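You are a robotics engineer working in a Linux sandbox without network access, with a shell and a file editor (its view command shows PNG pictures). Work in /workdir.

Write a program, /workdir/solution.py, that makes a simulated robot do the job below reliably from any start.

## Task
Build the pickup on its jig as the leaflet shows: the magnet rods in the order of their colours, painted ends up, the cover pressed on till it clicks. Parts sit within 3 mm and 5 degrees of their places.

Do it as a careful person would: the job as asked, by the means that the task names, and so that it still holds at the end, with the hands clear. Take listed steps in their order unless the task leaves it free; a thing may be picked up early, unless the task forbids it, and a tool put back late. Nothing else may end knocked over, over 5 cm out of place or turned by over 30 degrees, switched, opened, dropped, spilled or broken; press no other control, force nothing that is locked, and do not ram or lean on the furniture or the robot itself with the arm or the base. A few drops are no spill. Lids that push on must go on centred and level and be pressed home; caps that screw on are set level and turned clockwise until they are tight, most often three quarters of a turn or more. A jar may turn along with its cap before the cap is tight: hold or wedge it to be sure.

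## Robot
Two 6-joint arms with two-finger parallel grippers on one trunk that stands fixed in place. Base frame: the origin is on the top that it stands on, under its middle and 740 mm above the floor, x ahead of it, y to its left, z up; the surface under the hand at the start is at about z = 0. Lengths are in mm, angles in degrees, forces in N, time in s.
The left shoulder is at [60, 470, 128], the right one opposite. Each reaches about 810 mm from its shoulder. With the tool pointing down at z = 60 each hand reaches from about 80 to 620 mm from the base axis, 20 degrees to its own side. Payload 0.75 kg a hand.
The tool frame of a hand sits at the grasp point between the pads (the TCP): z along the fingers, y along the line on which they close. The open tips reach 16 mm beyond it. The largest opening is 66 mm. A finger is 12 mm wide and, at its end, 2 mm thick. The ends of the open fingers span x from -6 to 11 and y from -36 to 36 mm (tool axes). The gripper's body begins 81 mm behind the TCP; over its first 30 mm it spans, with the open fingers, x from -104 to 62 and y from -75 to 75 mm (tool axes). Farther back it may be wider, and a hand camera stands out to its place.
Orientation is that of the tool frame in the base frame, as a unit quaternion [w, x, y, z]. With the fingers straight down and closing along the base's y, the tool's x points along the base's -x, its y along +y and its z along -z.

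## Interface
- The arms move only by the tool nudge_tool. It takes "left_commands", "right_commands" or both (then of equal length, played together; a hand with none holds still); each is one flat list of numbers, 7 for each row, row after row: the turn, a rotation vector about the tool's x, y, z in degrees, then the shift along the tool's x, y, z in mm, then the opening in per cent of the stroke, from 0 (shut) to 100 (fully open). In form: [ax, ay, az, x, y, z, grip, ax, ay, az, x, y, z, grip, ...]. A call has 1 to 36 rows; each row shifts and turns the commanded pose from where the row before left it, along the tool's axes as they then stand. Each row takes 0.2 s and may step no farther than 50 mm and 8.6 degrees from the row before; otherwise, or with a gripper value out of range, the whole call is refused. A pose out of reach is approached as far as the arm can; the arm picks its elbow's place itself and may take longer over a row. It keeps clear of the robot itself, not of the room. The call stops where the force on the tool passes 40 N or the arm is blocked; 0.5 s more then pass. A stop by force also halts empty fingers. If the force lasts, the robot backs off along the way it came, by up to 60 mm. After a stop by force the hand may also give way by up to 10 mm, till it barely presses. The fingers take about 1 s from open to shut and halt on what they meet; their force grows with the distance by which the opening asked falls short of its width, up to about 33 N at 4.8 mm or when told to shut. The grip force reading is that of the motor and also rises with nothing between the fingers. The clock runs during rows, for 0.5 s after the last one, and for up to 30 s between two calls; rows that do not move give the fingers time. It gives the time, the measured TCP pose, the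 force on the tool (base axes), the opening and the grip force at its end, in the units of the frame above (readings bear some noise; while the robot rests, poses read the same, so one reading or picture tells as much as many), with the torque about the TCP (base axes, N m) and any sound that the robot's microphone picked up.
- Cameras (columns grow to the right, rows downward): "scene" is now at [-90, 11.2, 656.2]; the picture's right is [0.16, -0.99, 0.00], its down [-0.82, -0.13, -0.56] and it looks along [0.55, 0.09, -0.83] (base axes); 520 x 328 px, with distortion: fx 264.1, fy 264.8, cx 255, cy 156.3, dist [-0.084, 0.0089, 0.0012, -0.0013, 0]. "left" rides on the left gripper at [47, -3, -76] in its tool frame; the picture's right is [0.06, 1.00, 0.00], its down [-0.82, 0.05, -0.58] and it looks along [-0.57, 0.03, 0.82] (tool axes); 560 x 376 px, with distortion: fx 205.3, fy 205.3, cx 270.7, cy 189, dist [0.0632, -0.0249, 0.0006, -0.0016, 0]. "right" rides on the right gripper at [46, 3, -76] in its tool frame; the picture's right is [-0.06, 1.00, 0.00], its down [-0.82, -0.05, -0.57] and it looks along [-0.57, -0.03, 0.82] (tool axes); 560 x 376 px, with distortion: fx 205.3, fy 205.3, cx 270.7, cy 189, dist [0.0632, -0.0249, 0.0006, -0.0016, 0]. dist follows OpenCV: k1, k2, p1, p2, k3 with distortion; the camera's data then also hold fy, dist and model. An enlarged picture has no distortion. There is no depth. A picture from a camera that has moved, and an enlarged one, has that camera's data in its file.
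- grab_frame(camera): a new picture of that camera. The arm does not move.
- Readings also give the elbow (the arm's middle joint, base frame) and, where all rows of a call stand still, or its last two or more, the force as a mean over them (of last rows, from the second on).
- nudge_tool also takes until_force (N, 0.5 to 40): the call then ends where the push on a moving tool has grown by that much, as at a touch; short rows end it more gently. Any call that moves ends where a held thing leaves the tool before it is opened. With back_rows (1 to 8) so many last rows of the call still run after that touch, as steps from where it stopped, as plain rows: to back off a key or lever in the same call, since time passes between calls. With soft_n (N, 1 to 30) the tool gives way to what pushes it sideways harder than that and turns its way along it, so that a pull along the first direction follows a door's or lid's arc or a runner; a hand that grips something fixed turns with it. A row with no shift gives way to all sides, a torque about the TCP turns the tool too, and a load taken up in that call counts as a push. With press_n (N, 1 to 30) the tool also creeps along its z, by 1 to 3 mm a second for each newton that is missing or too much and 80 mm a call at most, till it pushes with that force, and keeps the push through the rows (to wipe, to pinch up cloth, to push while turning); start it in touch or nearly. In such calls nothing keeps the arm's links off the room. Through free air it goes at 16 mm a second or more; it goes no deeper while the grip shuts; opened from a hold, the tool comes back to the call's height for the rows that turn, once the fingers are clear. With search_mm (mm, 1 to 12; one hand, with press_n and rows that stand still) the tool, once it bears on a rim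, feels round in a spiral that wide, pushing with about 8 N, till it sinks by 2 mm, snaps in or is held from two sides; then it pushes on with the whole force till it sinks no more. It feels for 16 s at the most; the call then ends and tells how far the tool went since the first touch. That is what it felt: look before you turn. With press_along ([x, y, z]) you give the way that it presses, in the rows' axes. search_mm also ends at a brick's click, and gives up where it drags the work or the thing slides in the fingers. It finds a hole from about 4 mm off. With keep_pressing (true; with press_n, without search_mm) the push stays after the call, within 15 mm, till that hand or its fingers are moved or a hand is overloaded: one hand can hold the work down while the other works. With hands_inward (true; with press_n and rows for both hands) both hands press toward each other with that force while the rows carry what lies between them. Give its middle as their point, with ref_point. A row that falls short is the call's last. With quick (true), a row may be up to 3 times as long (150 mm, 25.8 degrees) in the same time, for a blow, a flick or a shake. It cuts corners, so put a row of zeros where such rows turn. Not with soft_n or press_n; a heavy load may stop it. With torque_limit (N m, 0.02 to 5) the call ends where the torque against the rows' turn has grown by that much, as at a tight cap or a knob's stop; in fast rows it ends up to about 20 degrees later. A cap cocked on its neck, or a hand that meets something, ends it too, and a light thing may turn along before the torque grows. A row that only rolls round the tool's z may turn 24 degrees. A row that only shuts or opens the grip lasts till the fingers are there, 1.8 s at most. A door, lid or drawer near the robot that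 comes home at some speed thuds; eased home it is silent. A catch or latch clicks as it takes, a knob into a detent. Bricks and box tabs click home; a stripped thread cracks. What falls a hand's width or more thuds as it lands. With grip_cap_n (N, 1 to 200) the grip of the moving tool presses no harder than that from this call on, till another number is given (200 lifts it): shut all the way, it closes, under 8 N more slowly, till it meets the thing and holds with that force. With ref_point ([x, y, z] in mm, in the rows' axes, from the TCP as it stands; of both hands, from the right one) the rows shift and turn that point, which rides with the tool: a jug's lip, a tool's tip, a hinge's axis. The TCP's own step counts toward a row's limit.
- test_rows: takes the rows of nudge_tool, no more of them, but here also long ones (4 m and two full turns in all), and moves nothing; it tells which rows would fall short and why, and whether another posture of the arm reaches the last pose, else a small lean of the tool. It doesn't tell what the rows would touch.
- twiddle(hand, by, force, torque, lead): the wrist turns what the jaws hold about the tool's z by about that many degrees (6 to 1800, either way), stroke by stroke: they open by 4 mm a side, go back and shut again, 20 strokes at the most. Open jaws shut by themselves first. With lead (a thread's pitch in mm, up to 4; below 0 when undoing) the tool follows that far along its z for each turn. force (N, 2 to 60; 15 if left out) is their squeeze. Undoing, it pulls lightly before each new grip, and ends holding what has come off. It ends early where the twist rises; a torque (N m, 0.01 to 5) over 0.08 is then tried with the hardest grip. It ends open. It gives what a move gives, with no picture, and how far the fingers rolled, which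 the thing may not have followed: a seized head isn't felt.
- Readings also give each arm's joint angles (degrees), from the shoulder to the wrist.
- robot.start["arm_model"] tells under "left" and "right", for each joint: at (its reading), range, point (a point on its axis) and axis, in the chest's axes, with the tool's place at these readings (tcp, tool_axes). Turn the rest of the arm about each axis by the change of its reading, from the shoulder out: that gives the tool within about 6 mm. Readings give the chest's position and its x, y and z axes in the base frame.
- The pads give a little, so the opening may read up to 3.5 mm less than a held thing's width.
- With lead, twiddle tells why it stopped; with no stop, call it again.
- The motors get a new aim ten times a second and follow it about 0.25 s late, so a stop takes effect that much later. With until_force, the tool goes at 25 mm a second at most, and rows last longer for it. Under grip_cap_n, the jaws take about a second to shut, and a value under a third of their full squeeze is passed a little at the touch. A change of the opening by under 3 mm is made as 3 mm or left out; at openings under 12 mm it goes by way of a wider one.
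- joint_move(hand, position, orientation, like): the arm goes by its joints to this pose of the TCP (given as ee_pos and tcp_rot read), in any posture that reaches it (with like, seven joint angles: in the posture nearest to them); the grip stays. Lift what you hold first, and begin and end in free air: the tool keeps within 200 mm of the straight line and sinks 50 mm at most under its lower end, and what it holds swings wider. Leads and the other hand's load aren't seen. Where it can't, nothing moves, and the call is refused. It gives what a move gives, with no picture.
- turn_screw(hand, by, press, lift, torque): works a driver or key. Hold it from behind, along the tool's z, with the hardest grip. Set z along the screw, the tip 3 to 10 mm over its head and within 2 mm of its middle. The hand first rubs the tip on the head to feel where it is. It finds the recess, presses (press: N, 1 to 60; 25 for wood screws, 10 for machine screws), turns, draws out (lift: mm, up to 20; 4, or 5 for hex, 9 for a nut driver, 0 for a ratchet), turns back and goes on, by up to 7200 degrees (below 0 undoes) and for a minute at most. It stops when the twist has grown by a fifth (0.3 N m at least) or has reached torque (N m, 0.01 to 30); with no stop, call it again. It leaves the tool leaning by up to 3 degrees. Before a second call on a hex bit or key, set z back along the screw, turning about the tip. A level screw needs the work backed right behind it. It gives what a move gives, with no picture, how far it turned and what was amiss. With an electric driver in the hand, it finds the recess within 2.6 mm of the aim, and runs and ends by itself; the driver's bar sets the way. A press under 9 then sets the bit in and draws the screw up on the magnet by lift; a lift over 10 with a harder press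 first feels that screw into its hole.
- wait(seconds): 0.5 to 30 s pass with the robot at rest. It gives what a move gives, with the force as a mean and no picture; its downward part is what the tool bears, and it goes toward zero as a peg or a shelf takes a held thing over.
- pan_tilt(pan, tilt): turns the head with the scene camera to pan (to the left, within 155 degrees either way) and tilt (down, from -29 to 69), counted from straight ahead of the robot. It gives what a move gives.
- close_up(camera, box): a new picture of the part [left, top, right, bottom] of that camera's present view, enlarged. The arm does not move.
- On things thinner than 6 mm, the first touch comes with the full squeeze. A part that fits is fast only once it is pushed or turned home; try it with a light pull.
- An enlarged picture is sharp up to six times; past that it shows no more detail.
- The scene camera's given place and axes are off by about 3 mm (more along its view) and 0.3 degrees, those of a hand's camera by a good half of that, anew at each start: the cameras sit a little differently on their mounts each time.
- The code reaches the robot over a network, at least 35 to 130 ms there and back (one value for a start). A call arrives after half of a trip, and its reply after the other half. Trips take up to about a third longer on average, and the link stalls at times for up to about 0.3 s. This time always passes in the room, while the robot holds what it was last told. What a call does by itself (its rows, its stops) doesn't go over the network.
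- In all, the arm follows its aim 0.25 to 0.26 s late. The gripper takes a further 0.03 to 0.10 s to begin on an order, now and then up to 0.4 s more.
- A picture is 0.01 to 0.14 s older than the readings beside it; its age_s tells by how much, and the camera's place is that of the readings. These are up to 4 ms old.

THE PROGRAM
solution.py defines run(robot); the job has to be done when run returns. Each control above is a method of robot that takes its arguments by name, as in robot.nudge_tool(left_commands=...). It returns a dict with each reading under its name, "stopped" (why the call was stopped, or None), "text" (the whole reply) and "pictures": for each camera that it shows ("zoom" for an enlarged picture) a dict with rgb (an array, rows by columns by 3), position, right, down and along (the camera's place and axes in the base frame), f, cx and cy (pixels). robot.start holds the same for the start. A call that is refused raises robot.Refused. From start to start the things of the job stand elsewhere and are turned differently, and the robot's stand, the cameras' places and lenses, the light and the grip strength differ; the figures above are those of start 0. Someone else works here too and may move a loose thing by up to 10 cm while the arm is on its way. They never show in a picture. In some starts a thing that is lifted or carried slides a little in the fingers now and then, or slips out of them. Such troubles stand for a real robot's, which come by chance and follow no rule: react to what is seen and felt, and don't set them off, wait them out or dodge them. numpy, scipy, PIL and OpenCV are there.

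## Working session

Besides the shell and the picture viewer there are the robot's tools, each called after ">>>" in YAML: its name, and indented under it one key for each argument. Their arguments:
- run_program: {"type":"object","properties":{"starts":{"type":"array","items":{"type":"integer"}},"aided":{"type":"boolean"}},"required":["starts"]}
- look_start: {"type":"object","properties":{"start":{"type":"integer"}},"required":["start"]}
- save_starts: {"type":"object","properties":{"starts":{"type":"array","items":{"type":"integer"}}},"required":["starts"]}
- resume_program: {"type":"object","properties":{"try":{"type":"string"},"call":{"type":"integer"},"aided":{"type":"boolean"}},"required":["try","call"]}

Start 0 reads:
time_s: 0.0
left_ee_pos: [305.2, 179.0, 272.5]
left_tcp_rot: [-0.008, 0.002, 1.0, 0.008]
left_contact_force: [-0.5, 0.3, -0.7]
left_wrist_torque: [-0.01, -0.01, 0.0]
left_finger_gap: 65.9
left_grip_force: 0.1
left_joint angles: [49.8, 5.8, 0.0, 74.3, 0.1, 101.2, 49.6]
left_elbow: [117.9, 402.0, 420.0]
right_ee_pos: [287.1, -25.0, 253.8]
right_tcp_rot: [-0.005, -0.003, 1.0, -0.01]
right_contact_force: [-1.8, -2.2, -1.0]
right_wrist_torque: [0.08, -0.04, -0.01]
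right_finger_gap: 65.9
right_grip_force: 0.0
right_joint angles: [63.0, 38.0, 0.0, 27.2, 0.1, 116.2, 62.5]
right_elbow: [166.0, -264.0, 327.9]
chest position: [0.1, 0.1, 128.1]
chest axes: [[1.0, 0.0004, 0.0], [-0.0004, 1.0, 0.0], [0.0, 0.0, 1.0]]
head pan, tilt: [9.2, 56.1]
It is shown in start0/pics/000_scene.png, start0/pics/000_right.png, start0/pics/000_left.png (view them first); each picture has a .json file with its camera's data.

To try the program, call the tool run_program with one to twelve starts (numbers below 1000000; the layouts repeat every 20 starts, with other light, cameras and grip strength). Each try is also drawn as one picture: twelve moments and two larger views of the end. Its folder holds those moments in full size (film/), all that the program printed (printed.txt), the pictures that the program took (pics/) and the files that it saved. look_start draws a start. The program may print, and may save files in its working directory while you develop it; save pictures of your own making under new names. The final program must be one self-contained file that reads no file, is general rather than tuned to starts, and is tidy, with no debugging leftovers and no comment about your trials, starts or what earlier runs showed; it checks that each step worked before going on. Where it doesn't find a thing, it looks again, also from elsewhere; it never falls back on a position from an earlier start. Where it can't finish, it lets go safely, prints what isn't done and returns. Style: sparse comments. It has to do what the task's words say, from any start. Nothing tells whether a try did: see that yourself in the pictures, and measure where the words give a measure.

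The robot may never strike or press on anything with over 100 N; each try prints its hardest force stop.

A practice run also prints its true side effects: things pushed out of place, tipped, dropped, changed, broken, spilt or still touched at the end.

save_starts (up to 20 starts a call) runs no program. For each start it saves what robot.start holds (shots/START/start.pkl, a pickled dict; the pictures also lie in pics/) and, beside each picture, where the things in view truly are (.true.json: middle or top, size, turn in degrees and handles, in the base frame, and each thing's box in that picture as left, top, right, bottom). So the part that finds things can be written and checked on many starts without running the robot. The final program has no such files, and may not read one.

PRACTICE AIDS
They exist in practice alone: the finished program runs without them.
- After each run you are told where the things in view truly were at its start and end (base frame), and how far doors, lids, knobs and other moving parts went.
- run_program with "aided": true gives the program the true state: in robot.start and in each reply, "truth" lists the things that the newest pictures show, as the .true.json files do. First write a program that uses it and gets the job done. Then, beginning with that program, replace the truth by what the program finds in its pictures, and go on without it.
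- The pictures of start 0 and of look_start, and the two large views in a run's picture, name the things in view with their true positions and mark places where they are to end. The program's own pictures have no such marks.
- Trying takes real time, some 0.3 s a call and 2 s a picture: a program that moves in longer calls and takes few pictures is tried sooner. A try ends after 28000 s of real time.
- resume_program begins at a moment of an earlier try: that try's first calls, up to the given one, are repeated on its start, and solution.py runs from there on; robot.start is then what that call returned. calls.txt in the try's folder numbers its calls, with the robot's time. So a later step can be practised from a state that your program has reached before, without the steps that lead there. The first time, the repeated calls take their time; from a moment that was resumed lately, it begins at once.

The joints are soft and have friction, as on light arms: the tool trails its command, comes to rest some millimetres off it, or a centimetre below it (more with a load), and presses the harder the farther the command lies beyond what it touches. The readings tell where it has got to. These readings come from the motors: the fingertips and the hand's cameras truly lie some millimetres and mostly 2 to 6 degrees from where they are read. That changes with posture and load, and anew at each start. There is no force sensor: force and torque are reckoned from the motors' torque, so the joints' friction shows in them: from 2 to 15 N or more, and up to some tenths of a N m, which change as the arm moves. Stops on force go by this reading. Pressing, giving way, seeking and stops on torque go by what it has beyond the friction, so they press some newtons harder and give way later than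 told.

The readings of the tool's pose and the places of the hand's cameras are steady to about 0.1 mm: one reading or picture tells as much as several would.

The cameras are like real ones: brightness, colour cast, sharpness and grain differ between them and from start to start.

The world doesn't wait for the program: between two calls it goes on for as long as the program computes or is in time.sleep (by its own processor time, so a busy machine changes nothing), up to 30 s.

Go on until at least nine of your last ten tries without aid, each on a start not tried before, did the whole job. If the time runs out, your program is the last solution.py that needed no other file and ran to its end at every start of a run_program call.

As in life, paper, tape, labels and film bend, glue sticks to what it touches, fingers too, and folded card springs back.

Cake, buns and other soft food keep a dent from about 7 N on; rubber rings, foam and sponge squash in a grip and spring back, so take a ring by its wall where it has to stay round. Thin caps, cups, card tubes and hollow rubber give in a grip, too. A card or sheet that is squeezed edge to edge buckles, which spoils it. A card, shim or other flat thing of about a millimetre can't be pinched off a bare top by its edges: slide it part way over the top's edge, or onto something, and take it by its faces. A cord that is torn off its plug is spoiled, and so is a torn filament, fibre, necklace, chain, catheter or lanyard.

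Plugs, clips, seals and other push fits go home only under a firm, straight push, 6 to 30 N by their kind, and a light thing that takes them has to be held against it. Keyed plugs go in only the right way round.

```bash
cd /workdir; ls -laR . | head -60; nproc; free -g; python3 -c "import cv2, numpy, scipy; print(cv2.__version__, numpy.__version__, scipy.__version__)"
```

```text
.:
total 16
drwxr-xr-x  4 agent agent 4096 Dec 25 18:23 .
drwxr-xr-x 22 root  root  4096 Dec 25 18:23 ..
drwxr-xr-x  2 agent agent 4096 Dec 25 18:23 pics
drwxr-xr-x  3 agent agent 4096 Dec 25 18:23 start0

./pics:
total 8
drwxr-xr-x 2 agent agent 4096 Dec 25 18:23 .
drwxr-xr-x 4 agent agent 4096 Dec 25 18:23 ..

./start0:
total 12
drwxr-xr-x 3 agent agent 4096 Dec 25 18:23 .
drwxr-xr-x 4 agent agent 4096 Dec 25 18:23 ..
drwxr-xr-x 2 agent agent 4096 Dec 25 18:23 pics

./start0/pics:
total 836
drwxr-xr-x 2 agent agent   4096 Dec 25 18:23 .
drwxr-xr-x 3 agent agent   4096 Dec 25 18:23 ..
-rw-r--r-- 1 agent agent    273 Jan  1  1970 000_left.json
-rw-r--r-- 1 agent agent 264355 Jan  1  1970 000_left.png
-rw-r--r-- 1 agent agent    276 Jan  1  1970 000_right.json
-rw-r--r-- 1 agent agent 298641 Jan  1  1970 000_right.png
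-rw-r--r-- 1 agent agent    269 Jan  1  1970 000_scene.json
-rw-r--r-- 1 agent agent 268557 Jan  1  1970 000_scene.png
2
               total        used        free      shared  buff/cache   available
Mem:               3           0           3           0           0           3
Swap:              0           0           0
4.12.0 2.3.5 1.16.1
```

View /workdir/start0/pics/000_scene.png

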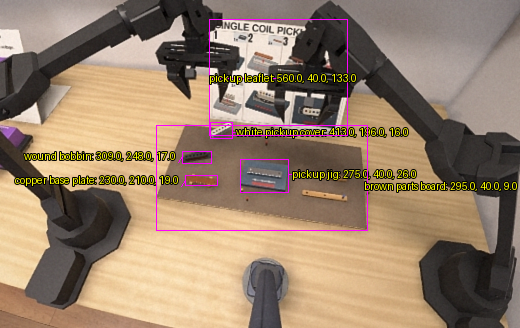

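View /workdir/start0/pics/000_right.png

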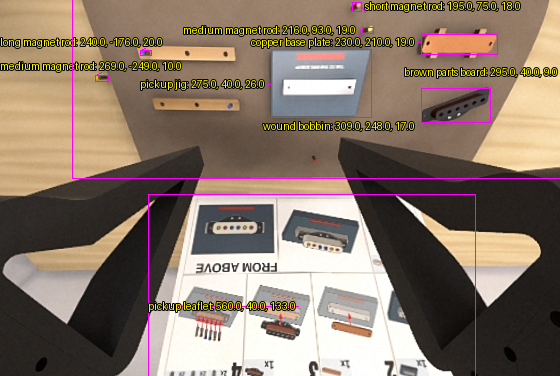

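View /workdir/start0/pics/000_left.png

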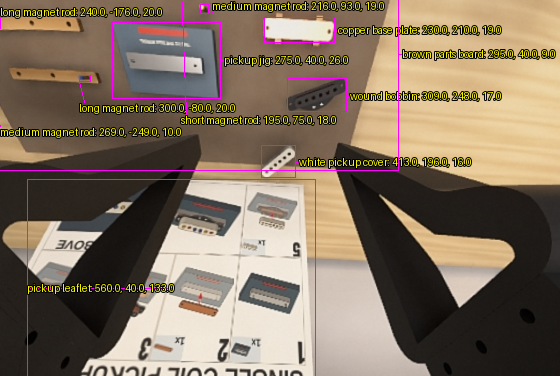

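>>> save_starts:
  starts: [0,1,2,3,4,5,6,7,8,9,10,11,12,13,14,15,16,17,18,19]

```text
shots/0: start.pkl, pics/000_scene.true.json, pics/000_right.true.json, pics/000_left.true.json
shots/1: start.pkl, pics/000_scene.true.json, pics/000_right.true.json, pics/000_left.true.json
shots/2: start.pkl, pics/000_scene.true.json, pics/000_right.true.json, pics/000_left.true.json
shots/3: start.pkl, pics/000_scene.true.json, pics/000_right.true.json, pics/000_left.true.json
shots/4: start.pkl, pics/000_scene.true.json, pics/000_right.true.json, pics/000_left.true.json
shots/5: start.pkl, pics/000_scene.true.json, pics/000_right.true.json, pics/000_left.true.json
shots/6: start.pkl, pics/000_scene.true.json, pics/000_right.true.json, pics/000_left.true.json
shots/7: start.pkl, pics/000_scene.true.json, pics/000_right.true.json, pics/000_left.true.json
shots/8: start.pkl, pics/000_scene.true.json, pics/000_right.true.json, pics/000_left.true.json
shots/9: start.pkl, pics/000_scene.true.json, pics/000_right.true.json, pics/000_left.true.json
shots/10: start.pkl, pics/000_scene.true.json, pics/000_right.true.json, pics/000_left.true.json
shots/11: start.pkl, pics/000_scene.true.json, pics/000_right.true.json, pics/000_left.true.json
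shots/12: start.pkl, pics/000_scene.true.json, pics/000_right.true.json, pics/000_left.true.json
shots/13: start.pkl, pics/000_scene.true.json, pics/000_right.true.json, pics/000_left.true.json
shots/14: start.pkl, pics/000_scene.true.json, pics/000_right.true.json, pics/000_left.true.json
shots/15: start.pkl, pics/000_scene.true.json, pics/000_right.true.json, pics/000_left.true.json
shots/16: start.pkl, pics/000_scene.true.json, pics/000_right.true.json, pics/000_left.true.json
shots/17: start.pkl, pics/000_scene.true.json, pics/000_right.true.json, pics/000_left.true.json
shots/18: start.pkl, pics/000_scene.true.json, pics/000_right.true.json, pics/000_left.true.json
shots/19: start.pkl, pics/000_scene.true.json, pics/000_right.true.json, pics/000_left.true.json
```

```bash
cd /workdir; cat start0/pics/*.json; ls -R shots | head -40
```

```text
{"position": [259.9, 174.7, 349.5], "right": [-0.0559, 0.9982, 0.0174], "down": [0.826, 0.0365, 0.5625], "along": [0.5609, 0.0458, -0.8266], "f": 205.3, "cx": 270.7, "cy": 189.0, "fy": 205.3, "dist": [0.0632, -0.0249, 0.0006, -0.0016, 0], "model": "radial", "age_s": 0.035}{"position": [241.4, -20.2, 330.6], "right": [0.0529, 0.9984, -0.0202], "down": [0.8237, -0.0321, 0.5661], "along": [0.5645, -0.0465, -0.8241], "f": 205.3, "cx": 270.7, "cy": 189.0, "fy": 205.3, "dist": [0.0632, -0.0249, 0.0006, -0.0016, 0], "model": "radial", "age_s": 0.022}{"position": [-90.0, 11.2, 656.2], "right": [0.1595, -0.9872, 0.0], "down": [-0.8194, -0.1324, -0.5578], "along": [0.5506, 0.089, -0.83], "f": 264.1, "cx": 255.0, "cy": 156.3, "fy": 264.8, "dist": [-0.084, 0.0089, 0.0012, -0.0013, 0], "model": "radial", "age_s": 0.038}shots:
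0
1
10
11
12
13
14
15
16
17
18
19
2
3
4
5
6
7
8
9

shots/0:
pics
start.pkl

shots/0/pics:
000_left.json
000_left.png
000_left.true.json
000_right.json
000_right.png
000_right.true.json
000_scene.json
000_scene.png
000_scene.true.json

shots/1:
pics
start.pkl
```

```bash
cd /workdir; cat shots/0/pics/000_scene.true.json; echo; cat shots/0/pics/000_right.true.json; echo;  python3 -c "
import pickle
d=pickle.load(open('shots/0/start.pkl','rb'))
for k,v in d.items():
    if k=='pictures':
        for c,p in v.items(): print(c,{a:(b if a!='rgb' else b.shape) for a,b in p.items()})
    else: print(k,':',v)
"
```

```text
{"time_s": 0.0, "things": [{"name": "copper base plate", "centre": [230.0, 210.0, 19.0], "size": [88.0, 20.0, 2.0], "yaw": -90.0, "tilt": 0, "foot_top_z": [18.0, 20.0], "box": [185, 175, 217, 185]}, {"name": "wound bobbin", "centre": [309.0, 248.0, 17.0], "size": [88.0, 30.0, 15.0], "yaw": 111.0, "tilt": 0, "foot_top_z": [9.0, 24.0], "box": [182, 151, 211, 163]}, {"name": "medium magnet rod", "centre": [216.0, 93.0, 19.0], "size": [5.0, 5.0, 20.0], "yaw": 142.0, "tilt": 0, "foot_top_z": [9.0, 29.0]}, {"name": "long magnet rod", "centre": [240.0, -176.0, 20.0], "size": [5.0, 5.0, 21.0], "yaw": -90.0, "tilt": 0, "foot_top_z": [9.0, 30.0]}, {"name": "long magnet rod", "centre": [300.0, -80.0, 20.0], "size": [5.0, 5.0, 21.0], "yaw": -90.0, "tilt": 0, "foot_top_z": [9.0, 30.0]}, {"name": "short magnet rod", "centre": [195.0, 75.0, 18.0], "size": [5.0, 5.0, 18.0], "yaw": 113.0, "tilt": 0, "foot_top_z": [9.0, 27.0]}, {"name": "medium magnet rod", "centre": [269.0, -249.0, 10.0], "size": [5.0, 5.0, 20.0], "yaw": -146.0, "tilt": 0, "foot_top_z": [0.0, 20.0]}, {"name": "white pickup cover", "centre": [413.0, 196.0, 16.0], "size": [71.0, 19.0, 14.0], "yaw": 135.0, "tilt":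 0, "foot_top_z": [9.0, 23.0], "box": [210, 122, 232, 138]}, {"name": "pickup jig", "centre": [275.0, 40.0, 26.0], "size": [124.0, 80.0, 34.0], "yaw": -90.0, "tilt": 0, "foot_top_z": [9.0, 43.0], "box": [240, 159, 288, 192]}, {"name": "brown parts board", "centre": [295.0, 40.0, 9.0], "size": [560.0, 260.0, 18.0], "yaw": -90.0, "tilt": 0, "foot_top_z": [0.0, 18.0], "box": [156, 125, 367, 230]}, {"name": "pickup leaflet", "centre": [560.0, 40.0, 133.0], "size": [420.0, 193.0, 265.0], "yaw": -90.0, "tilt": 0, "foot_top_z": [0.0, 265.0], "box": [209, 19, 347, 135]}]}
{"time_s": 0.0, "things": [{"name": "copper base plate", "centre": [230.0, 210.0, 19.0], "size": [88.0, 20.0, 2.0], "yaw": -90.0, "tilt": 0, "foot_top_z": [18.0, 20.0], "box": [421, 34, 497, 54]}, {"name": "wound bobbin", "centre": [309.0, 248.0, 17.0], "size": [88.0, 30.0, 15.0], "yaw": 111.0, "tilt": 0, "foot_top_z": [9.0, 24.0], "box": [421, 88, 490, 122]}, {"name": "medium magnet rod", "centre": [216.0, 93.0, 19.0], "size": [5.0, 5.0, 20.0], "yaw": 142.0, "tilt": 0, "foot_top_z": [9.0, 29.0], "box": [362, 27, 373, 33]}, {"name": "long magnet rod", "centre": [240.0, -176.0, 20.0], "size": [5.0, 5.0, 21.0], "yaw": -90.0, "tilt": 0, "foot_top_z": [9.0, 30.0], "box": [140, 50, 151, 55]}, {"name": "long magnet rod", "centre": [300.0, -80.0, 20.0], "size": [5.0, 5.0, 21.0], "yaw": -90.0, "tilt": 0, "foot_top_z": [9.0, 30.0]}, {"name": "short magnet rod", "centre": [195.0, 75.0, 18.0], "size": [5.0, 5.0, 18.0], "yaw": 113.0, "tilt": 0, "foot_top_z": [9.0, 27.0], "box": [352, 2, 361, 11]}, {"name": "medium magnet rod", "centre": [269.0, -249.0, 10.0], "size": [5.0, 5.0, 20.0], "yaw": -146.0, "tilt": 0, "foot_top_z": [0.0, 20.0], "box": [95, 75, 108, 81]}, {"name": "white pickup cover", "centre": [413.0, 196.0, 16.0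], "size": [71.0, 19.0, 14.0], "yaw": 135.0, "tilt": 0, "foot_top_z": [9.0, 23.0]}, {"name": "pickup jig", "centre": [275.0, 40.0, 26.0], "size": [124.0, 80.0, 34.0], "yaw": -90.0, "tilt": 0, "foot_top_z": [9.0, 43.0], "box": [271, 49, 371, 117]}, {"name": "brown parts board", "centre": [295.0, 40.0, 9.0], "size": [560.0, 260.0, 18.0], "yaw": -90.0, "tilt": 0, "foot_top_z": [0.0, 18.0], "box": [72, -28, 570, 178]}, {"name": "pickup leaflet", "centre": [560.0, 40.0, 133.0], "size": [420.0, 193.0, 265.0], "yaw": -90.0, "tilt": 0, "foot_top_z": [0.0, 265.0], "box": [148, 194, 475, 424]}]}
stopped : None
text : time_s: 0.0
left_ee_pos: [305.2, 179.0, 272.5]
left_tcp_rot: [-0.008, 0.002, 1.0, 0.008]
left_contact_force: [-0.5, 0.3, -0.7]
left_wrist_torque: [-0.01, -0.01, 0.0]
left_finger_gap: 65.9
left_grip_force: 0.1
left_joint angles: [49.8, 5.8, 0.0, 74.3, 0.1, 101.2, 49.6]
left_elbow: [117.9, 402.0, 420.0]
right_ee_pos: [287.1, -25.0, 253.8]
right_tcp_rot: [-0.005, -0.003, 1.0, -0.01]
right_contact_force: [-1.8, -2.2, -1.0]
right_wrist_torque: [0.08, -0.04, -0.01]
right_finger_gap: 65.9
right_grip_force: 0.0
right_joint angles: [63.0, 38.0, 0.0, 27.2, 0.1, 116.2, 62.5]
right_elbow: [166.0, -264.0, 327.9]
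chest position: [0.1, 0.1, 128.1]
chest axes: [[1.0, 0.0004, 0.0], [-0.0004, 1.0, 0.0], [0.0, 0.0, 1.0]]
head pan, tilt: [9.2, 56.1]
time_s : 0.0
left_ee_pos : [305.2, 179.0, 272.5]
left_tcp_rot : [-0.008, 0.002, 1.0, 0.008]
left_contact_force : [-0.5, 0.3, -0.7]
left_wrist_torque : [-0.01, -0.01, 0.0]
left_finger_gap : 65.9
left_grip_force : 0.1
left_joint angles : [49.8, 5.8, 0.0, 74.3, 0.1, 101.2, 49.6]
left_elbow : [117.9, 402.0, 420.0]
right_ee_pos : [287.1, -25.0, 253.8]
right_tcp_rot : [-0.005, -0.003, 1.0, -0.01]
right_contact_force : [-1.8, -2.2, -1.0]
right_wrist_torque : [0.08, -0.04, -0.01]
right_finger_gap : 65.9
right_grip_force : 0.0
right_joint angles : [63.0, 38.0, 0.0, 27.2, 0.1, 116.2, 62.5]
right_elbow : [166.0, -264.0, 327.9]
chest position : [0.1, 0.1, 128.1]
chest axes : [[1.0, 0.0004, 0.0], [-0.0004, 1.0, 0.0], [0.0, 0.0, 1.0]]
head pan, tilt : [9.2, 56.1]
scene {'position': array([-90. ,  11.2, 656.2]), 'right': array([ 0.1595, -0.9872,  0.    ]), 'down': array([-0.8194, -0.1324, -0.5578]), 'along': array([ 0.5506,  0.089 , -0.83  ]), 'f': 264.1, 'cx': 255.0, 'cy': 156.3, 'fy': 264.8, 'dist': array([-0.084 ,  0.0089,  0.0012, -0.0013,  0.    ]), 'model': 'radial', 'age_s': 0.038, 'rgb': (328, 520, 3)}
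right {'position': array([241.4, -20.2, 330.6]), 'right': array([ 0.0529,  0.9984, -0.0202]), 'down': array([ 0.8237, -0.0321,  0.5661]), 'along': array([ 0.5645, -0.0465, -0.8241]), 'f': 205.3, 'cx': 270.7, 'cy': 189.0, 'fy': 205.3, 'dist': array([ 0.0632, -0.0249,  0.0006, -0.0016,  0.    ]), 'model': 'radial', 'age_s': 0.022, 'rgb': (376, 560, 3)}
left {'position': array([259.9, 174.7, 349.5]), 'right': array([-0.0559,  0.9982,  0.0174]), 'down': array([0.826 , 0.0365, 0.5625]), 'along': array([ 0.5609,  0.0458, -0.8266]), 'f': 205.3, 'cx': 270.7, 'cy': 189.0, 'fy': 205.3, 'dist': array([ 0.0632, -0.0249,  0.0006, -0.0016,  0.    ]), 'model': 'radial', 'age_s': 0.035, 'rgb': (376, 560, 3)}
arm_model : {'left': {'at': [49.8, 5.8, 0.0, 74.28, 0.13, 101.19, 49.6], 'range': [[-175.0, 175.0], [-104.0, 70.0], [0.0, 0.0], [2.0, 178.0], [-175.0, 175.0], [-105.0, 126.0], [-175.0, 175.0]], 'point': [[60.0, 470.0, -48.0], [60.0, 470.0, 0.0], [60.0, 470.0, 0.0], [117.8, 401.6, 292.5], [245.0, 251.1, 326.9], [308.6, 175.9, 344.2], [306.9, 177.5, 239.4]], 'axis': [[0.0, 0.0, -1.0], [0.7638, 0.6455, 0.0], [0.0, 0.0, 0.0], [0.7638, 0.6455, 0.0], [-0.6358, 0.7524, -0.1722], [0.7641, 0.6452, -0.0023], [0.0161, -0.0154, 0.9998]], 'slides': [False, False, False, False, False, False, False], 'tcp': [305.4, 179.0, 144.5], 'tool_axes': [[-0.9999, 0.003, 0.0153], [0.0033, 0.9999, 0.0154], [-0.0153, 0.0154, -0.9998]]}, 'right': {'at': [62.95, 38.04, 0.0, 27.15, 0.06, 116.17, 62.51], 'range': [[-175.0, 175.0], [-104.0, 70.0], [0.0, 0.0], [2.0, 178.0], [-175.0, 175.0], [-105.0, 126.0], [-175.0, 175.0]], 'point': [[60.0, -470.0, -48.0], [60.0, -470.0, 0.0], [60.0, -470.0, 0.0], [165.4, -263.6, 199.6], [248.0, -101.9, 283.5], [289.2, -21.0, 325.4], [288.0, -23.2, 220.7]], 'axis': [[0.0, 0.0, 1.0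], [-0.8906, 0.4547, 0.0], [0.0, 0.0, 0.0], [-0.8906, 0.4547, 0.0], [0.4128, 0.8085, 0.4195], [-0.8908, 0.4543, 0.001], [-0.0118, -0.0209, -0.9997]], 'slides': [False, False, False, False, False, False, False], 'tcp': [287.0, -25.2, 125.8], 'tool_axes': [[-0.9999, -0.0073, 0.0111], [-0.0075, 0.9998, -0.0208], [-0.011, -0.0208, -0.9997]]}}
```

>>> look_start:
  start: 1

```text
time_s: 0.0
left_ee_pos: [319.1, 151.3, 276.3]
left_tcp_rot: [-0.008, 0.002, 1.0, 0.008]
left_contact_force: [-0.4, 0.3, -0.2]
left_wrist_torque: [0.03, 0.01, -0.02]
left_finger_gap: 66.0
left_grip_force: 0.1
left_joint angles: [50.8, 12.5, 0.0, 64.4, 0.1, 104.4, 50.6]
left_elbow: [138.1, 375.1, 408.0]
right_ee_pos: [320.6, -145.8, 220.8]
right_tcp_rot: [-0.007, -0.003, 1.0, -0.009]
right_contact_force: [0.0, 0.1, 0.2]
right_wrist_torque: [-0.03, 0.01, -0.01]
right_finger_gap: 66.0
right_grip_force: 0.1
right_joint angles: [51.2, 12.0, 0.0, 75.8, 0.0, 93.5, 50.7]
right_elbow: [136.0, -376.0, 409.1]
chest position: [-0.2, 0.0, 128.0]
chest axes: [[1.0, 0.0, 0.0], [0.0, 1.0, 0.0], [0.0, 0.0, 1.0]]
head pan, tilt: [-5.8, 62.5]
pictures: runs/002_start1/pics/000_scene.png, runs/002_start1/pics/000_right.png, runs/002_start1/pics/000_left.png
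```

```bash
cd /workdir; python3 -c "
import json,glob
for s in range(20):
    th={}
    for c in ['scene','left','right']:
        for t in json.load(open(f'shots/{s}/pics/000_{c}.true.json'))['things']:
            th[(t['name'],tuple(t['centre']))]=t
    print('---',s)
    for k in sorted(th):
        t=th[k]
        print('  ',t['name'],t['centre'],t['size'],t['yaw'],t['tilt'],t['foot_top_z'],{a:b for a,b in t.items() if a not in ('name','centre','size','yaw','tilt','foot_top_z','box')} or '')
"
python3 -c "
from PIL import Image
import pickle
for k in range(4):
    W=Image.new('RGB',(520*3,328*2))
    for i in range(5):
        s=k*5+i
        W.paste(Image.fromarray(pickle.load(open(f'/workdir/shots/{s}/start.pkl','rb'))['pictures']['scene']['rgb']),((i%3)*520,(i//3)*328))
    W.save(f'/workdir/pics/scenes{k}.png')
"
```

```text
--- 0
   brown parts board [295.0, 40.0, 9.0] [560.0, 260.0, 18.0] -90.0 0 [0.0, 18.0] 
   copper base plate [230.0, 210.0, 19.0] [88.0, 20.0, 2.0] -90.0 0 [18.0, 20.0] 
   long magnet rod [240.0, -176.0, 20.0] [5.0, 5.0, 21.0] -90.0 0 [9.0, 30.0] 
   long magnet rod [300.0, -80.0, 20.0] [5.0, 5.0, 21.0] -90.0 0 [9.0, 30.0] 
   medium magnet rod [216.0, 93.0, 19.0] [5.0, 5.0, 20.0] 142.0 0 [9.0, 29.0] 
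   medium magnet rod [269.0, -249.0, 10.0] [5.0, 5.0, 20.0] -146.0 0 [0.0, 20.0] 
   pickup jig [275.0, 40.0, 26.0] [124.0, 80.0, 34.0] -90.0 0 [9.0, 43.0] 
   pickup leaflet [560.0, 40.0, 133.0] [420.0, 193.0, 265.0] -90.0 0 [0.0, 265.0] 
   short magnet rod [195.0, 75.0, 18.0] [5.0, 5.0, 18.0] 113.0 0 [9.0, 27.0] 
   white pickup cover [413.0, 196.0, 16.0] [71.0, 19.0, 14.0] 135.0 0 [9.0, 23.0] 
   wound bobbin [309.0, 248.0, 17.0] [88.0, 30.0, 15.0] 111.0 0 [9.0, 24.0] 
--- 1
   brown parts board [195.0, 40.0, 9.0] [560.0, 260.0, 18.0] -90.0 0 [0.0, 18.0] 
   copper base plate [130.0, 210.0, 19.0] [88.0, 20.0, 2.0] -90.0 0 [18.0, 20.0] 
   long magnet rod [200.0, -80.0, 20.0] [5.0, 5.0, 21.0] -90.0 0 [9.0, 30.0] 
   pickup jig [175.0, 40.0, 26.0] [124.0, 80.0, 34.0] -90.0 0 [9.0, 43.0] 
   pickup leaflet [463.0, 27.0, 133.0] [420.0, 193.0, 265.0] -89.0 0 [0.0, 265.0] 
   short magnet rod [253.0, -39.0, 18.0] [5.0, 5.0, 18.0] -179.0 0 [9.0, 27.0] 
   short magnet rod [261.0, -228.0, 18.0] [5.0, 5.0, 18.0] -27.0 0 [9.0, 27.0] 
   white pickup cover [196.0, 256.0, 16.0] [71.0, 19.0, 14.0] 28.0 0 [9.0, 23.0] 
   wound bobbin [295.0, 79.0, 17.0] [88.0, 30.0, 15.0] -60.0 0 [9.0, 24.0] 
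--- 2
   brown parts board [295.0, 40.0, 9.0] [560.0, 260.0, 18.0] -90.0 0 [0.0, 18.0] 
   copper base plate [230.0, 210.0, 19.0] [88.0, 20.0, 2.0] -90.0 0 [18.0, 20.0] 
   long magnet rod [240.0, -176.0, 20.0] [5.0, 5.0, 21.0] -90.0 0 [9.0, 30.0] 
   long magnet rod [300.0, -80.0, 20.0] [5.0, 5.0, 21.0] -90.0 0 [9.0, 30.0] 
   medium magnet rod [218.0, 41.0, 19.0] [5.0, 5.0, 20.0] 60.0 0 [9.0, 29.0] 
   medium magnet rod [228.0, -224.0, 19.0] [5.0, 5.0, 20.0] -105.0 0 [9.0, 29.0] 
   pickup jig [275.0, 40.0, 26.0] [124.0, 80.0, 34.0] -90.0 0 [9.0, 43.0] 
   pickup leaflet [546.0, 75.0, 133.0] [420.0, 193.0, 265.0] -91.0 0 [0.0, 265.0] 
   short magnet rod [201.0, -48.0, 18.0] [5.0, 5.0, 18.0] -9.0 0 [9.0, 27.0] 
   short magnet rod [406.0, 137.0, 18.0] [5.0, 5.0, 18.0] -42.0 0 [9.0, 27.0] 
   white pickup cover [391.0, -87.0, 16.0] [71.0, 19.0, 14.0] -142.0 0 [9.0, 23.0] 
   wound bobbin [306.0, 241.0, 17.0] [88.0, 30.0, 15.0] 69.0 0 [9.0, 24.0] 
--- 3
   brown parts board [195.0, 40.0, 9.0] [560.0, 260.0, 18.0] -90.0 0 [0.0, 18.0] 
   copper base plate [130.0, 210.0, 19.0] [88.0, 20.0, 2.0] -90.0 0 [18.0, 20.0] 
   long magnet rod [200.0, -80.0, 20.0] [5.0, 5.0, 21.0] -90.0 0 [9.0, 30.0] 
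   pickup jig [175.0, 40.0, 26.0] [124.0, 80.0, 34.0] -90.0 0 [9.0, 43.0] 
   pickup leaflet [454.0, 102.0, 133.0] [420.0, 193.0, 265.0] -89.0 0 [0.0, 265.0] 
   short magnet rod [180.0, -130.0, 18.0] [5.0, 5.0, 18.0] 99.0 0 [9.0, 27.0] 
   short magnet rod [255.0, -151.0, 18.0] [5.0, 5.0, 18.0] -19.0 0 [9.0, 27.0] 
   white pickup cover [296.0, 160.0, 16.0] [71.0, 19.0, 14.0] -132.0 0 [9.0, 23.0] 
   wound bobbin [274.0, 241.0, 17.0] [88.0, 30.0, 15.0] -172.0 0 [9.0, 24.0] 
--- 4
   brown parts board [295.0, 40.0, 9.0] [560.0, 260.0, 18.0] -90.0 0 [0.0, 18.0] 
   copper base plate [230.0, 210.0, 19.0] [88.0, 20.0, 2.0] -90.0 0 [18.0, 20.0] 
   long magnet rod [240.0, -176.0, 20.0] [5.0, 5.0, 21.0] -90.0 0 [9.0, 30.0] 
   long magnet rod [300.0, -80.0, 20.0] [5.0, 5.0, 21.0] -90.0 0 [9.0, 30.0] 
   medium magnet rod [205.0, 103.0, 19.0] [5.0, 5.0, 20.0] -26.0 0 [9.0, 29.0] 
   pickup jig [275.0, 40.0, 26.0] [124.0, 80.0, 34.0] -90.0 0 [9.0, 43.0] 
   pickup leaflet [558.0, 11.0, 133.0] [420.0, 193.0, 265.0] -89.0 0 [0.0, 265.0] 
   short magnet rod [211.0, 147.0, 18.0] [5.0, 5.0, 18.0] 28.0 0 [9.0, 27.0] 
   white pickup cover [366.0, -83.0, 16.0] [71.0, 19.0, 14.0] -173.0 0 [9.0, 23.0] 
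   wound bobbin [288.0, 255.0, 17.0] [88.0, 30.0, 15.0] -81.0 0 [9.0, 24.0] 
--- 5
   brown parts board [195.0, 40.0, 9.0] [560.0, 260.0, 18.0] -90.0 0 [0.0, 18.0] 
   copper base plate [130.0, 210.0, 19.0] [88.0, 20.0, 2.0] -90.0 0 [18.0, 20.0] 
   long magnet rod [200.0, -80.0, 20.0] [5.0, 5.0, 21.0] -90.0 0 [9.0, 30.0] 
   medium magnet rod [283.0, -225.0, 19.0] [5.0, 5.0, 20.0] -37.0 0 [9.0, 29.0] 
   pickup jig [175.0, 40.0, 26.0] [124.0, 80.0, 34.0] -90.0 0 [9.0, 43.0] 
   pickup leaflet [450.0, 97.0, 133.0] [420.0, 193.0, 265.0] -88.0 0 [0.0, 265.0] 
   short magnet rod [255.0, -253.0, 9.0] [5.0, 5.0, 18.0] 140.0 0 [0.0, 18.0] 
   short magnet rod [271.0, 82.0, 18.0] [5.0, 5.0, 18.0] 147.0 0 [9.0, 27.0] 
   white pickup cover [285.0, 255.0, 16.0] [71.0, 19.0, 14.0] 132.0 0 [9.0, 23.0] 
   wound bobbin [202.0, 204.0, 17.0] [88.0, 30.0, 15.0] -130.0 0 [9.0, 24.0] 
--- 6
   brown parts board [295.0, 40.0, 9.0] [560.0, 260.0, 18.0] -90.0 0 [0.0, 18.0] 
   copper base plate [230.0, 210.0, 19.0] [88.0, 20.0, 2.0] -90.0 0 [18.0, 20.0] 
   long magnet rod [240.0, -176.0, 20.0] [5.0, 5.0, 21.0] -90.0 0 [9.0, 30.0] 
   long magnet rod [300.0, -80.0, 20.0] [5.0, 5.0, 21.0] -90.0 0 [9.0, 30.0] 
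   medium magnet rod [199.0, -118.0, 19.0] [5.0, 5.0, 20.0] -86.0 0 [9.0, 29.0] 
   medium magnet rod [334.0, -200.0, 19.0] [5.0, 5.0, 20.0] -108.0 0 [9.0, 29.0] 
   pickup jig [275.0, 40.0, 26.0] [124.0, 80.0, 34.0] -90.0 0 [9.0, 43.0] 
   pickup leaflet [551.0, 29.0, 133.0] [420.0, 193.0, 265.0] -92.0 0 [0.0, 265.0] 
   short magnet rod [181.0, -21.0, 18.0] [5.0, 5.0, 18.0] 100.0 0 [9.0, 27.0] 
   short magnet rod [347.0, -59.0, 18.0] [5.0, 5.0, 18.0] -156.0 0 [9.0, 27.0] 
   white pickup cover [376.0, 246.0, 16.0] [71.0, 19.0, 14.0] 100.0 0 [9.0, 23.0] 
   wound bobbin [371.0, 111.0, 17.0] [88.0, 30.0, 15.0] 125.0 0 [9.0, 24.0] 
--- 7
   copper base plate [130.0, 210.0, 19.0] [88.0, 20.0, 2.0] -90.0 0 [18.0, 20.0] 
   long magnet rod [200.0, -80.0, 20.0] [5.0, 5.0, 21.0] -90.0 0 [9.0, 30.0] 
   pickup leaflet [460.0, 40.0, 133.0] [420.0, 193.0, 265.0] -90.0 0 [0.0, 265.0] 
   white pickup cover [332.0, 258.0, 14.0] [71.0, 19.0, 14.0] -106.0 23 [0.0, 28.0] 
   wound bobbin [315.0, 6.0, 17.0] [88.0, 30.0, 15.0] -61.0 0 [9.0, 24.0] 
--- 8
   brown parts board [295.0, -10.0, 9.0] [560.0, 260.0, 18.0] -90.0 0 [0.0, 18.0] 
   copper base plate [230.0, 160.0, 19.0] [88.0, 20.0, 2.0] -90.0 0 [18.0, 20.0] 
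   long magnet rod [300.0, -130.0, 20.0] [5.0, 5.0, 21.0] -90.0 0 [9.0, 30.0] 
   medium magnet rod [188.0, 78.0, 19.0] [5.0, 5.0, 20.0] -125.0 0 [9.0, 29.0] 
   medium magnet rod [320.0, -200.0, 19.0] [5.0, 5.0, 20.0] 78.0 0 [9.0, 29.0] 
   pickup jig [275.0, -10.0, 26.0] [124.0, 80.0, 34.0] -90.0 0 [9.0, 43.0] 
   pickup leaflet [559.0, -38.0, 133.0] [420.0, 193.0, 265.0] -87.0 0 [0.0, 265.0] 
   short magnet rod [280.0, -163.0, 18.0] [5.0, 5.0, 18.0] -77.0 0 [9.0, 27.0] 
   short magnet rod [397.0, -206.0, 18.0] [5.0, 5.0, 18.0] 1.0 0 [9.0, 27.0] 
   white pickup cover [407.0, 92.0, 16.0] [71.0, 19.0, 14.0] 95.0 0 [9.0, 23.0] 
   wound bobbin [377.0, -73.0, 17.0] [88.0, 30.0, 15.0] -42.0 0 [9.0, 24.0] 
--- 9
   brown parts board [295.0, 40.0, 9.0] [560.0, 260.0, 18.0] -90.0 0 [0.0, 18.0] 
   copper base plate [230.0, 210.0, 19.0] [88.0, 20.0, 2.0] -90.0 0 [18.0, 20.0] 
   long magnet rod [240.0, -176.0, 20.0] [5.0, 5.0, 21.0] -90.0 0 [9.0, 30.0] 
   long magnet rod [300.0, -80.0, 20.0] [5.0, 5.0, 21.0] -90.0 0 [9.0, 30.0] 
   medium magnet rod [267.0, -156.0, 19.0] [5.0, 5.0, 20.0] 103.0 0 [9.0, 29.0] 
   pickup jig [275.0, 40.0, 26.0] [124.0, 80.0, 34.0] -90.0 0 [9.0, 43.0] 
   pickup leaflet [544.0, -8.0, 133.0] [420.0, 193.0, 265.0] -90.0 0 [0.0, 265.0] 
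   short magnet rod [219.0, -105.0, 18.0] [5.0, 5.0, 18.0] 71.0 0 [9.0, 27.0] 
   short magnet rod [360.0, 54.0, 18.0] [5.0, 5.0, 18.0] -80.0 0 [9.0, 27.0] 
   white pickup cover [295.0, 148.0, 16.0] [71.0, 19.0, 14.0] -148.0 0 [9.0, 23.0] 
   wound bobbin [374.0, -45.0, 17.0] [88.0, 30.0, 15.0] -157.0 0 [9.0, 24.0] 
--- 10
   brown parts board [245.0, 40.0, 9.0] [560.0, 260.0, 18.0] -90.0 0 [0.0, 18.0] 
   copper base plate [180.0, 210.0, 19.0] [88.0, 20.0, 2.0] -90.0 0 [18.0, 20.0] 
   long magnet rod [250.0, -80.0, 20.0] [5.0, 5.0, 21.0] -90.0 0 [9.0, 30.0] 
   pickup jig [225.0, 40.0, 26.0] [124.0, 80.0, 34.0] -90.0 0 [9.0, 43.0] 
   pickup leaflet [515.0, 31.0, 133.0] [420.0, 193.0, 265.0] -89.0 0 [0.0, 265.0] 
   short magnet rod [385.0, 18.0, 9.0] [5.0, 5.0, 18.0] -26.0 0 [0.0, 18.0] 
   white pickup cover [349.0, 257.0, 16.0] [71.0, 19.0, 14.0] 174.0 0 [9.0, 23.0] 
   wound bobbin [322.0, 139.0, 17.0] [88.0, 30.0, 15.0] 120.0 0 [9.0, 24.0] 
--- 11
   brown parts board [245.0, -60.0, 9.0] [560.0, 260.0, 18.0] -90.0 0 [0.0, 18.0] 
   copper base plate [180.0, 110.0, 19.0] [88.0, 20.0, 2.0] -90.0 0 [18.0, 20.0] 
   long magnet rod [250.0, -180.0, 20.0] [5.0, 5.0, 21.0] -90.0 0 [9.0, 30.0] 
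   medium magnet rod [165.0, -21.0, 19.0] [5.0, 5.0, 20.0] -118.0 0 [9.0, 29.0] 
   medium magnet rod [275.0, -245.0, 19.0] [5.0, 5.0, 20.0] -56.0 0 [9.0, 29.0] 
   pickup jig [225.0, -60.0, 26.0] [124.0, 80.0, 34.0] -90.0 0 [9.0, 43.0] 
   pickup leaflet [507.0, -21.0, 133.0] [420.0, 193.0, 265.0] -88.0 0 [0.0, 265.0] 
   short magnet rod [167.0, -59.0, 18.0] [5.0, 5.0, 18.0] -23.0 0 [9.0, 27.0] 
   short magnet rod [237.0, 23.0, 18.0] [5.0, 5.0, 18.0] 125.0 0 [9.0, 27.0] 
   white pickup cover [326.0, -157.0, 16.0] [71.0, 19.0, 14.0] -147.0 0 [9.0, 23.0] 
   wound bobbin [350.0, -59.0, 17.0] [88.0, 30.0, 15.0] -107.0 0 [9.0, 24.0] 
--- 12
   brown parts board [195.0, -10.0, 9.0] [560.0, 260.0, 18.0] -90.0 0 [0.0, 18.0] 
   copper base plate [130.0, 160.0, 19.0] [88.0, 20.0, 2.0] -90.0 0 [18.0, 20.0] 
   long magnet rod [200.0, -130.0, 20.0] [5.0, 5.0, 21.0] -90.0 0 [9.0, 30.0] 
   medium magnet rod [180.0, -95.0, 19.0] [5.0, 5.0, 20.0] 110.0 0 [9.0, 29.0] 
   pickup jig [175.0, -10.0, 26.0] [124.0, 80.0, 34.0] -90.0 0 [9.0, 43.0] 
   pickup leaflet [464.0, -2.0, 133.0] [420.0, 193.0, 265.0] -89.0 0 [0.0, 265.0] 
   short magnet rod [250.0, -232.0, 18.0] [5.0, 5.0, 18.0] -71.0 0 [9.0, 27.0] 
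   white pickup cover [295.0, 131.0, 16.0] [71.0, 19.0, 14.0] 127.0 0 [9.0, 23.0] 
   wound bobbin [301.0, 49.0, 17.0] [88.0, 30.0, 15.0] -152.0 0 [9.0, 24.0] 
--- 13
   brown parts board [195.0, -10.0, 9.0] [560.0, 260.0, 18.0] -90.0 0 [0.0, 18.0] 
   copper base plate [130.0, 160.0, 19.0] [88.0, 20.0, 2.0] -90.0 0 [18.0, 20.0] 
   long magnet rod [140.0, -226.0, 20.0] [5.0, 5.0, 21.0] -90.0 0 [9.0, 30.0] 
   long magnet rod [200.0, -130.0, 20.0] [5.0, 5.0, 21.0] -90.0 0 [9.0, 30.0] 
   pickup jig [175.0, -10.0, 26.0] [124.0, 80.0, 34.0] -90.0 0 [9.0, 43.0] 
   pickup leaflet [451.0, -131.0, 133.0] [420.0, 193.0, 265.0] -91.0 0 [0.0, 265.0] 
   short magnet rod [295.0, -44.0, 18.0] [5.0, 5.0, 18.0] -101.0 0 [9.0, 27.0] 
   white pickup cover [289.0, 111.0, 16.0] [71.0, 19.0, 14.0] -60.0 0 [9.0, 23.0] 
   wound bobbin [195.0, 160.0, 17.0] [88.0, 30.0, 15.0] -90.0 0 [9.0, 24.0] 
--- 14
   brown parts board [195.0, 40.0, 9.0] [560.0, 260.0, 18.0] -90.0 0 [0.0, 18.0] 
   copper base plate [130.0, 210.0, 19.0] [88.0, 20.0, 2.0] -90.0 0 [18.0, 20.0] 
   medium magnet rod [283.0, -193.0, 19.0] [5.0, 5.0, 20.0] -109.0 0 [9.0, 29.0] 
   pickup jig [175.0, 40.0, 26.0] [124.0, 80.0, 34.0] -90.0 0 [9.0, 43.0] 
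   pickup leaflet [463.0, 70.0, 133.0] [420.0, 193.0, 265.0] -89.0 0 [0.0, 265.0] 
   short magnet rod [227.0, -44.0, 18.0] [5.0, 5.0, 18.0] -29.0 0 [9.0, 27.0] 
   short magnet rod [335.0, -245.0, 9.0] [5.0, 5.0, 18.0] 108.0 0 [0.0, 18.0] 
   white pickup cover [281.0, -12.0, 16.0] [71.0, 19.0, 14.0] -14.0 0 [9.0, 23.0] 
   wound bobbin [270.0, 179.0, 17.0] [88.0, 30.0, 15.0] -50.0 0 [9.0, 24.0] 
--- 15
   brown parts board [295.0, -10.0, 9.0] [560.0, 260.0, 18.0] -90.0 0 [0.0, 18.0] 
   copper base plate [230.0, 160.0, 19.0] [88.0, 20.0, 2.0] -90.0 0 [18.0, 20.0] 
   long magnet rod [240.0, -226.0, 20.0] [5.0, 5.0, 21.0] -90.0 0 [9.0, 30.0] 
   long magnet rod [300.0, -130.0, 20.0] [5.0, 5.0, 21.0] -90.0 0 [9.0, 30.0] 
   medium magnet rod [232.0, -266.0, 19.0] [5.0, 5.0, 20.0] 152.0 0 [9.0, 29.0] 
   medium magnet rod [377.0, -250.0, 19.0] [5.0, 5.0, 20.0] 34.0 0 [9.0, 29.0] 
   pickup jig [275.0, -10.0, 26.0] [124.0, 80.0, 34.0] -90.0 0 [9.0, 43.0] 
   pickup leaflet [560.0, -10.0, 133.0] [420.0, 193.0, 265.0] -90.0 0 [0.0, 265.0] 
   short magnet rod [398.0, -80.0, 18.0] [5.0, 5.0, 18.0] 14.0 0 [9.0, 27.0] 
   white pickup cover [385.0, 84.0, 16.0] [71.0, 19.0, 14.0] -19.0 0 [9.0, 23.0] 
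   wound bobbin [407.0, 0.0, 17.0] [88.0, 30.0, 15.0] -144.0 0 [9.0, 24.0] 
--- 16
   brown parts board [245.0, -10.0, 9.0] [560.0, 260.0, 18.0] -90.0 0 [0.0, 18.0] 
   copper base plate [180.0, 160.0, 19.0] [88.0, 20.0, 2.0] -90.0 0 [18.0, 20.0] 
   long magnet rod [190.0, -226.0, 20.0] [5.0, 5.0, 21.0] -90.0 0 [9.0, 30.0] 
   long magnet rod [250.0, -130.0, 20.0] [5.0, 5.0, 21.0] -90.0 0 [9.0, 30.0] 
   pickup jig [225.0, -10.0, 26.0] [124.0, 80.0, 34.0] -90.0 0 [9.0, 43.0] 
   pickup leaflet [497.0, -39.0, 133.0] [420.0, 193.0, 265.0] -92.0 0 [0.0, 265.0] 
   short magnet rod [205.0, -120.0, 18.0] [5.0, 5.0, 18.0] 11.0 0 [9.0, 27.0] 
   short magnet rod [322.0, -77.0, 18.0] [5.0, 5.0, 18.0] 125.0 0 [9.0, 27.0] 
   white pickup cover [341.0, 213.0, 16.0] [71.0, 19.0, 14.0] -124.0 0 [9.0, 23.0] 
   wound bobbin [320.0, 1.0, 17.0] [88.0, 30.0, 15.0] 94.0 0 [9.0, 24.0] 
--- 17
   brown parts board [295.0, 40.0, 9.0] [560.0, 260.0, 18.0] -90.0 0 [0.0, 18.0] 
   copper base plate [230.0, 210.0, 19.0] [88.0, 20.0, 2.0] -90.0 0 [18.0, 20.0] 
   long magnet rod [300.0, -80.0, 20.0] [5.0, 5.0, 21.0] -90.0 0 [9.0, 30.0] 
   medium magnet rod [152.0, -244.0, 10.0] [5.0, 5.0, 20.0] 155.0 0 [0.0, 20.0] 
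   medium magnet rod [190.0, -23.0, 19.0] [5.0, 5.0, 20.0] 68.0 0 [9.0, 29.0] 
   pickup jig [275.0, 40.0, 26.0] [124.0, 80.0, 34.0] -90.0 0 [9.0, 43.0] 
   pickup leaflet [560.0, 40.0, 133.0] [420.0, 193.0, 265.0] -90.0 0 [0.0, 265.0] 
   short magnet rod [410.0, 59.0, 18.0] [5.0, 5.0, 18.0] -140.0 0 [9.0, 27.0] 
   white pickup cover [388.0, 152.0, 16.0] [71.0, 19.0, 14.0] 32.0 0 [9.0, 23.0] 
   wound bobbin [399.0, -75.0, 17.0] [88.0, 30.0, 15.0] -21.0 0 [9.0, 24.0] 
--- 18
   brown parts board [195.0, 40.0, 9.0] [560.0, 260.0, 18.0] -90.0 0 [0.0, 18.0] 
   copper base plate [130.0, 210.0, 19.0] [88.0, 20.0, 2.0] -90.0 0 [18.0, 20.0] 
   long magnet rod [200.0, -80.0, 20.0] [5.0, 5.0, 21.0] -90.0 0 [9.0, 30.0] 
   pickup jig [175.0, 40.0, 26.0] [124.0, 80.0, 34.0] -90.0 0 [9.0, 43.0] 
   pickup leaflet [460.0, 40.0, 133.0] [420.0, 193.0, 265.0] -90.0 0 [0.0, 265.0] 
   short magnet rod [204.0, 120.0, 18.0] [5.0, 5.0, 18.0] -131.0 0 [9.0, 27.0] 
   white pickup cover [322.0, 256.0, 16.0] [71.0, 19.0, 14.0] 73.0 0 [9.0, 23.0] 
   wound bobbin [275.0, 17.0, 17.0] [88.0, 30.0, 15.0] 0.0 0 [9.0, 24.0] 
--- 19
   brown parts board [195.0, -10.0, 9.0] [560.0, 260.0, 18.0] -90.0 0 [0.0, 18.0] 
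   copper base plate [130.0, 160.0, 19.0] [88.0, 20.0, 2.0] -90.0 0 [18.0, 20.0] 
   long magnet rod [200.0, -130.0, 20.0] [5.0, 5.0, 21.0] -90.0 0 [9.0, 30.0] 
   medium magnet rod [155.0, 96.0, 19.0] [5.0, 5.0, 20.0] 36.0 0 [9.0, 29.0] 
   pickup jig [175.0, -10.0, 26.0] [124.0, 80.0, 34.0] -90.0 0 [9.0, 43.0] 
   pickup leaflet [454.0, 27.0, 133.0] [420.0, 193.0, 265.0] -88.0 0 [0.0, 265.0] 
   short magnet rod [241.0, -127.0, 18.0] [5.0, 5.0, 18.0] 51.0 0 [9.0, 27.0] 
   white pickup cover [256.0, -63.0, 16.0] [71.0, 19.0, 14.0] 66.0 0 [9.0, 23.0] 
   wound bobbin [261.0, 46.0, 17.0] [88.0, 30.0, 15.0] -89.0 0 [9.0, 24.0] 
```

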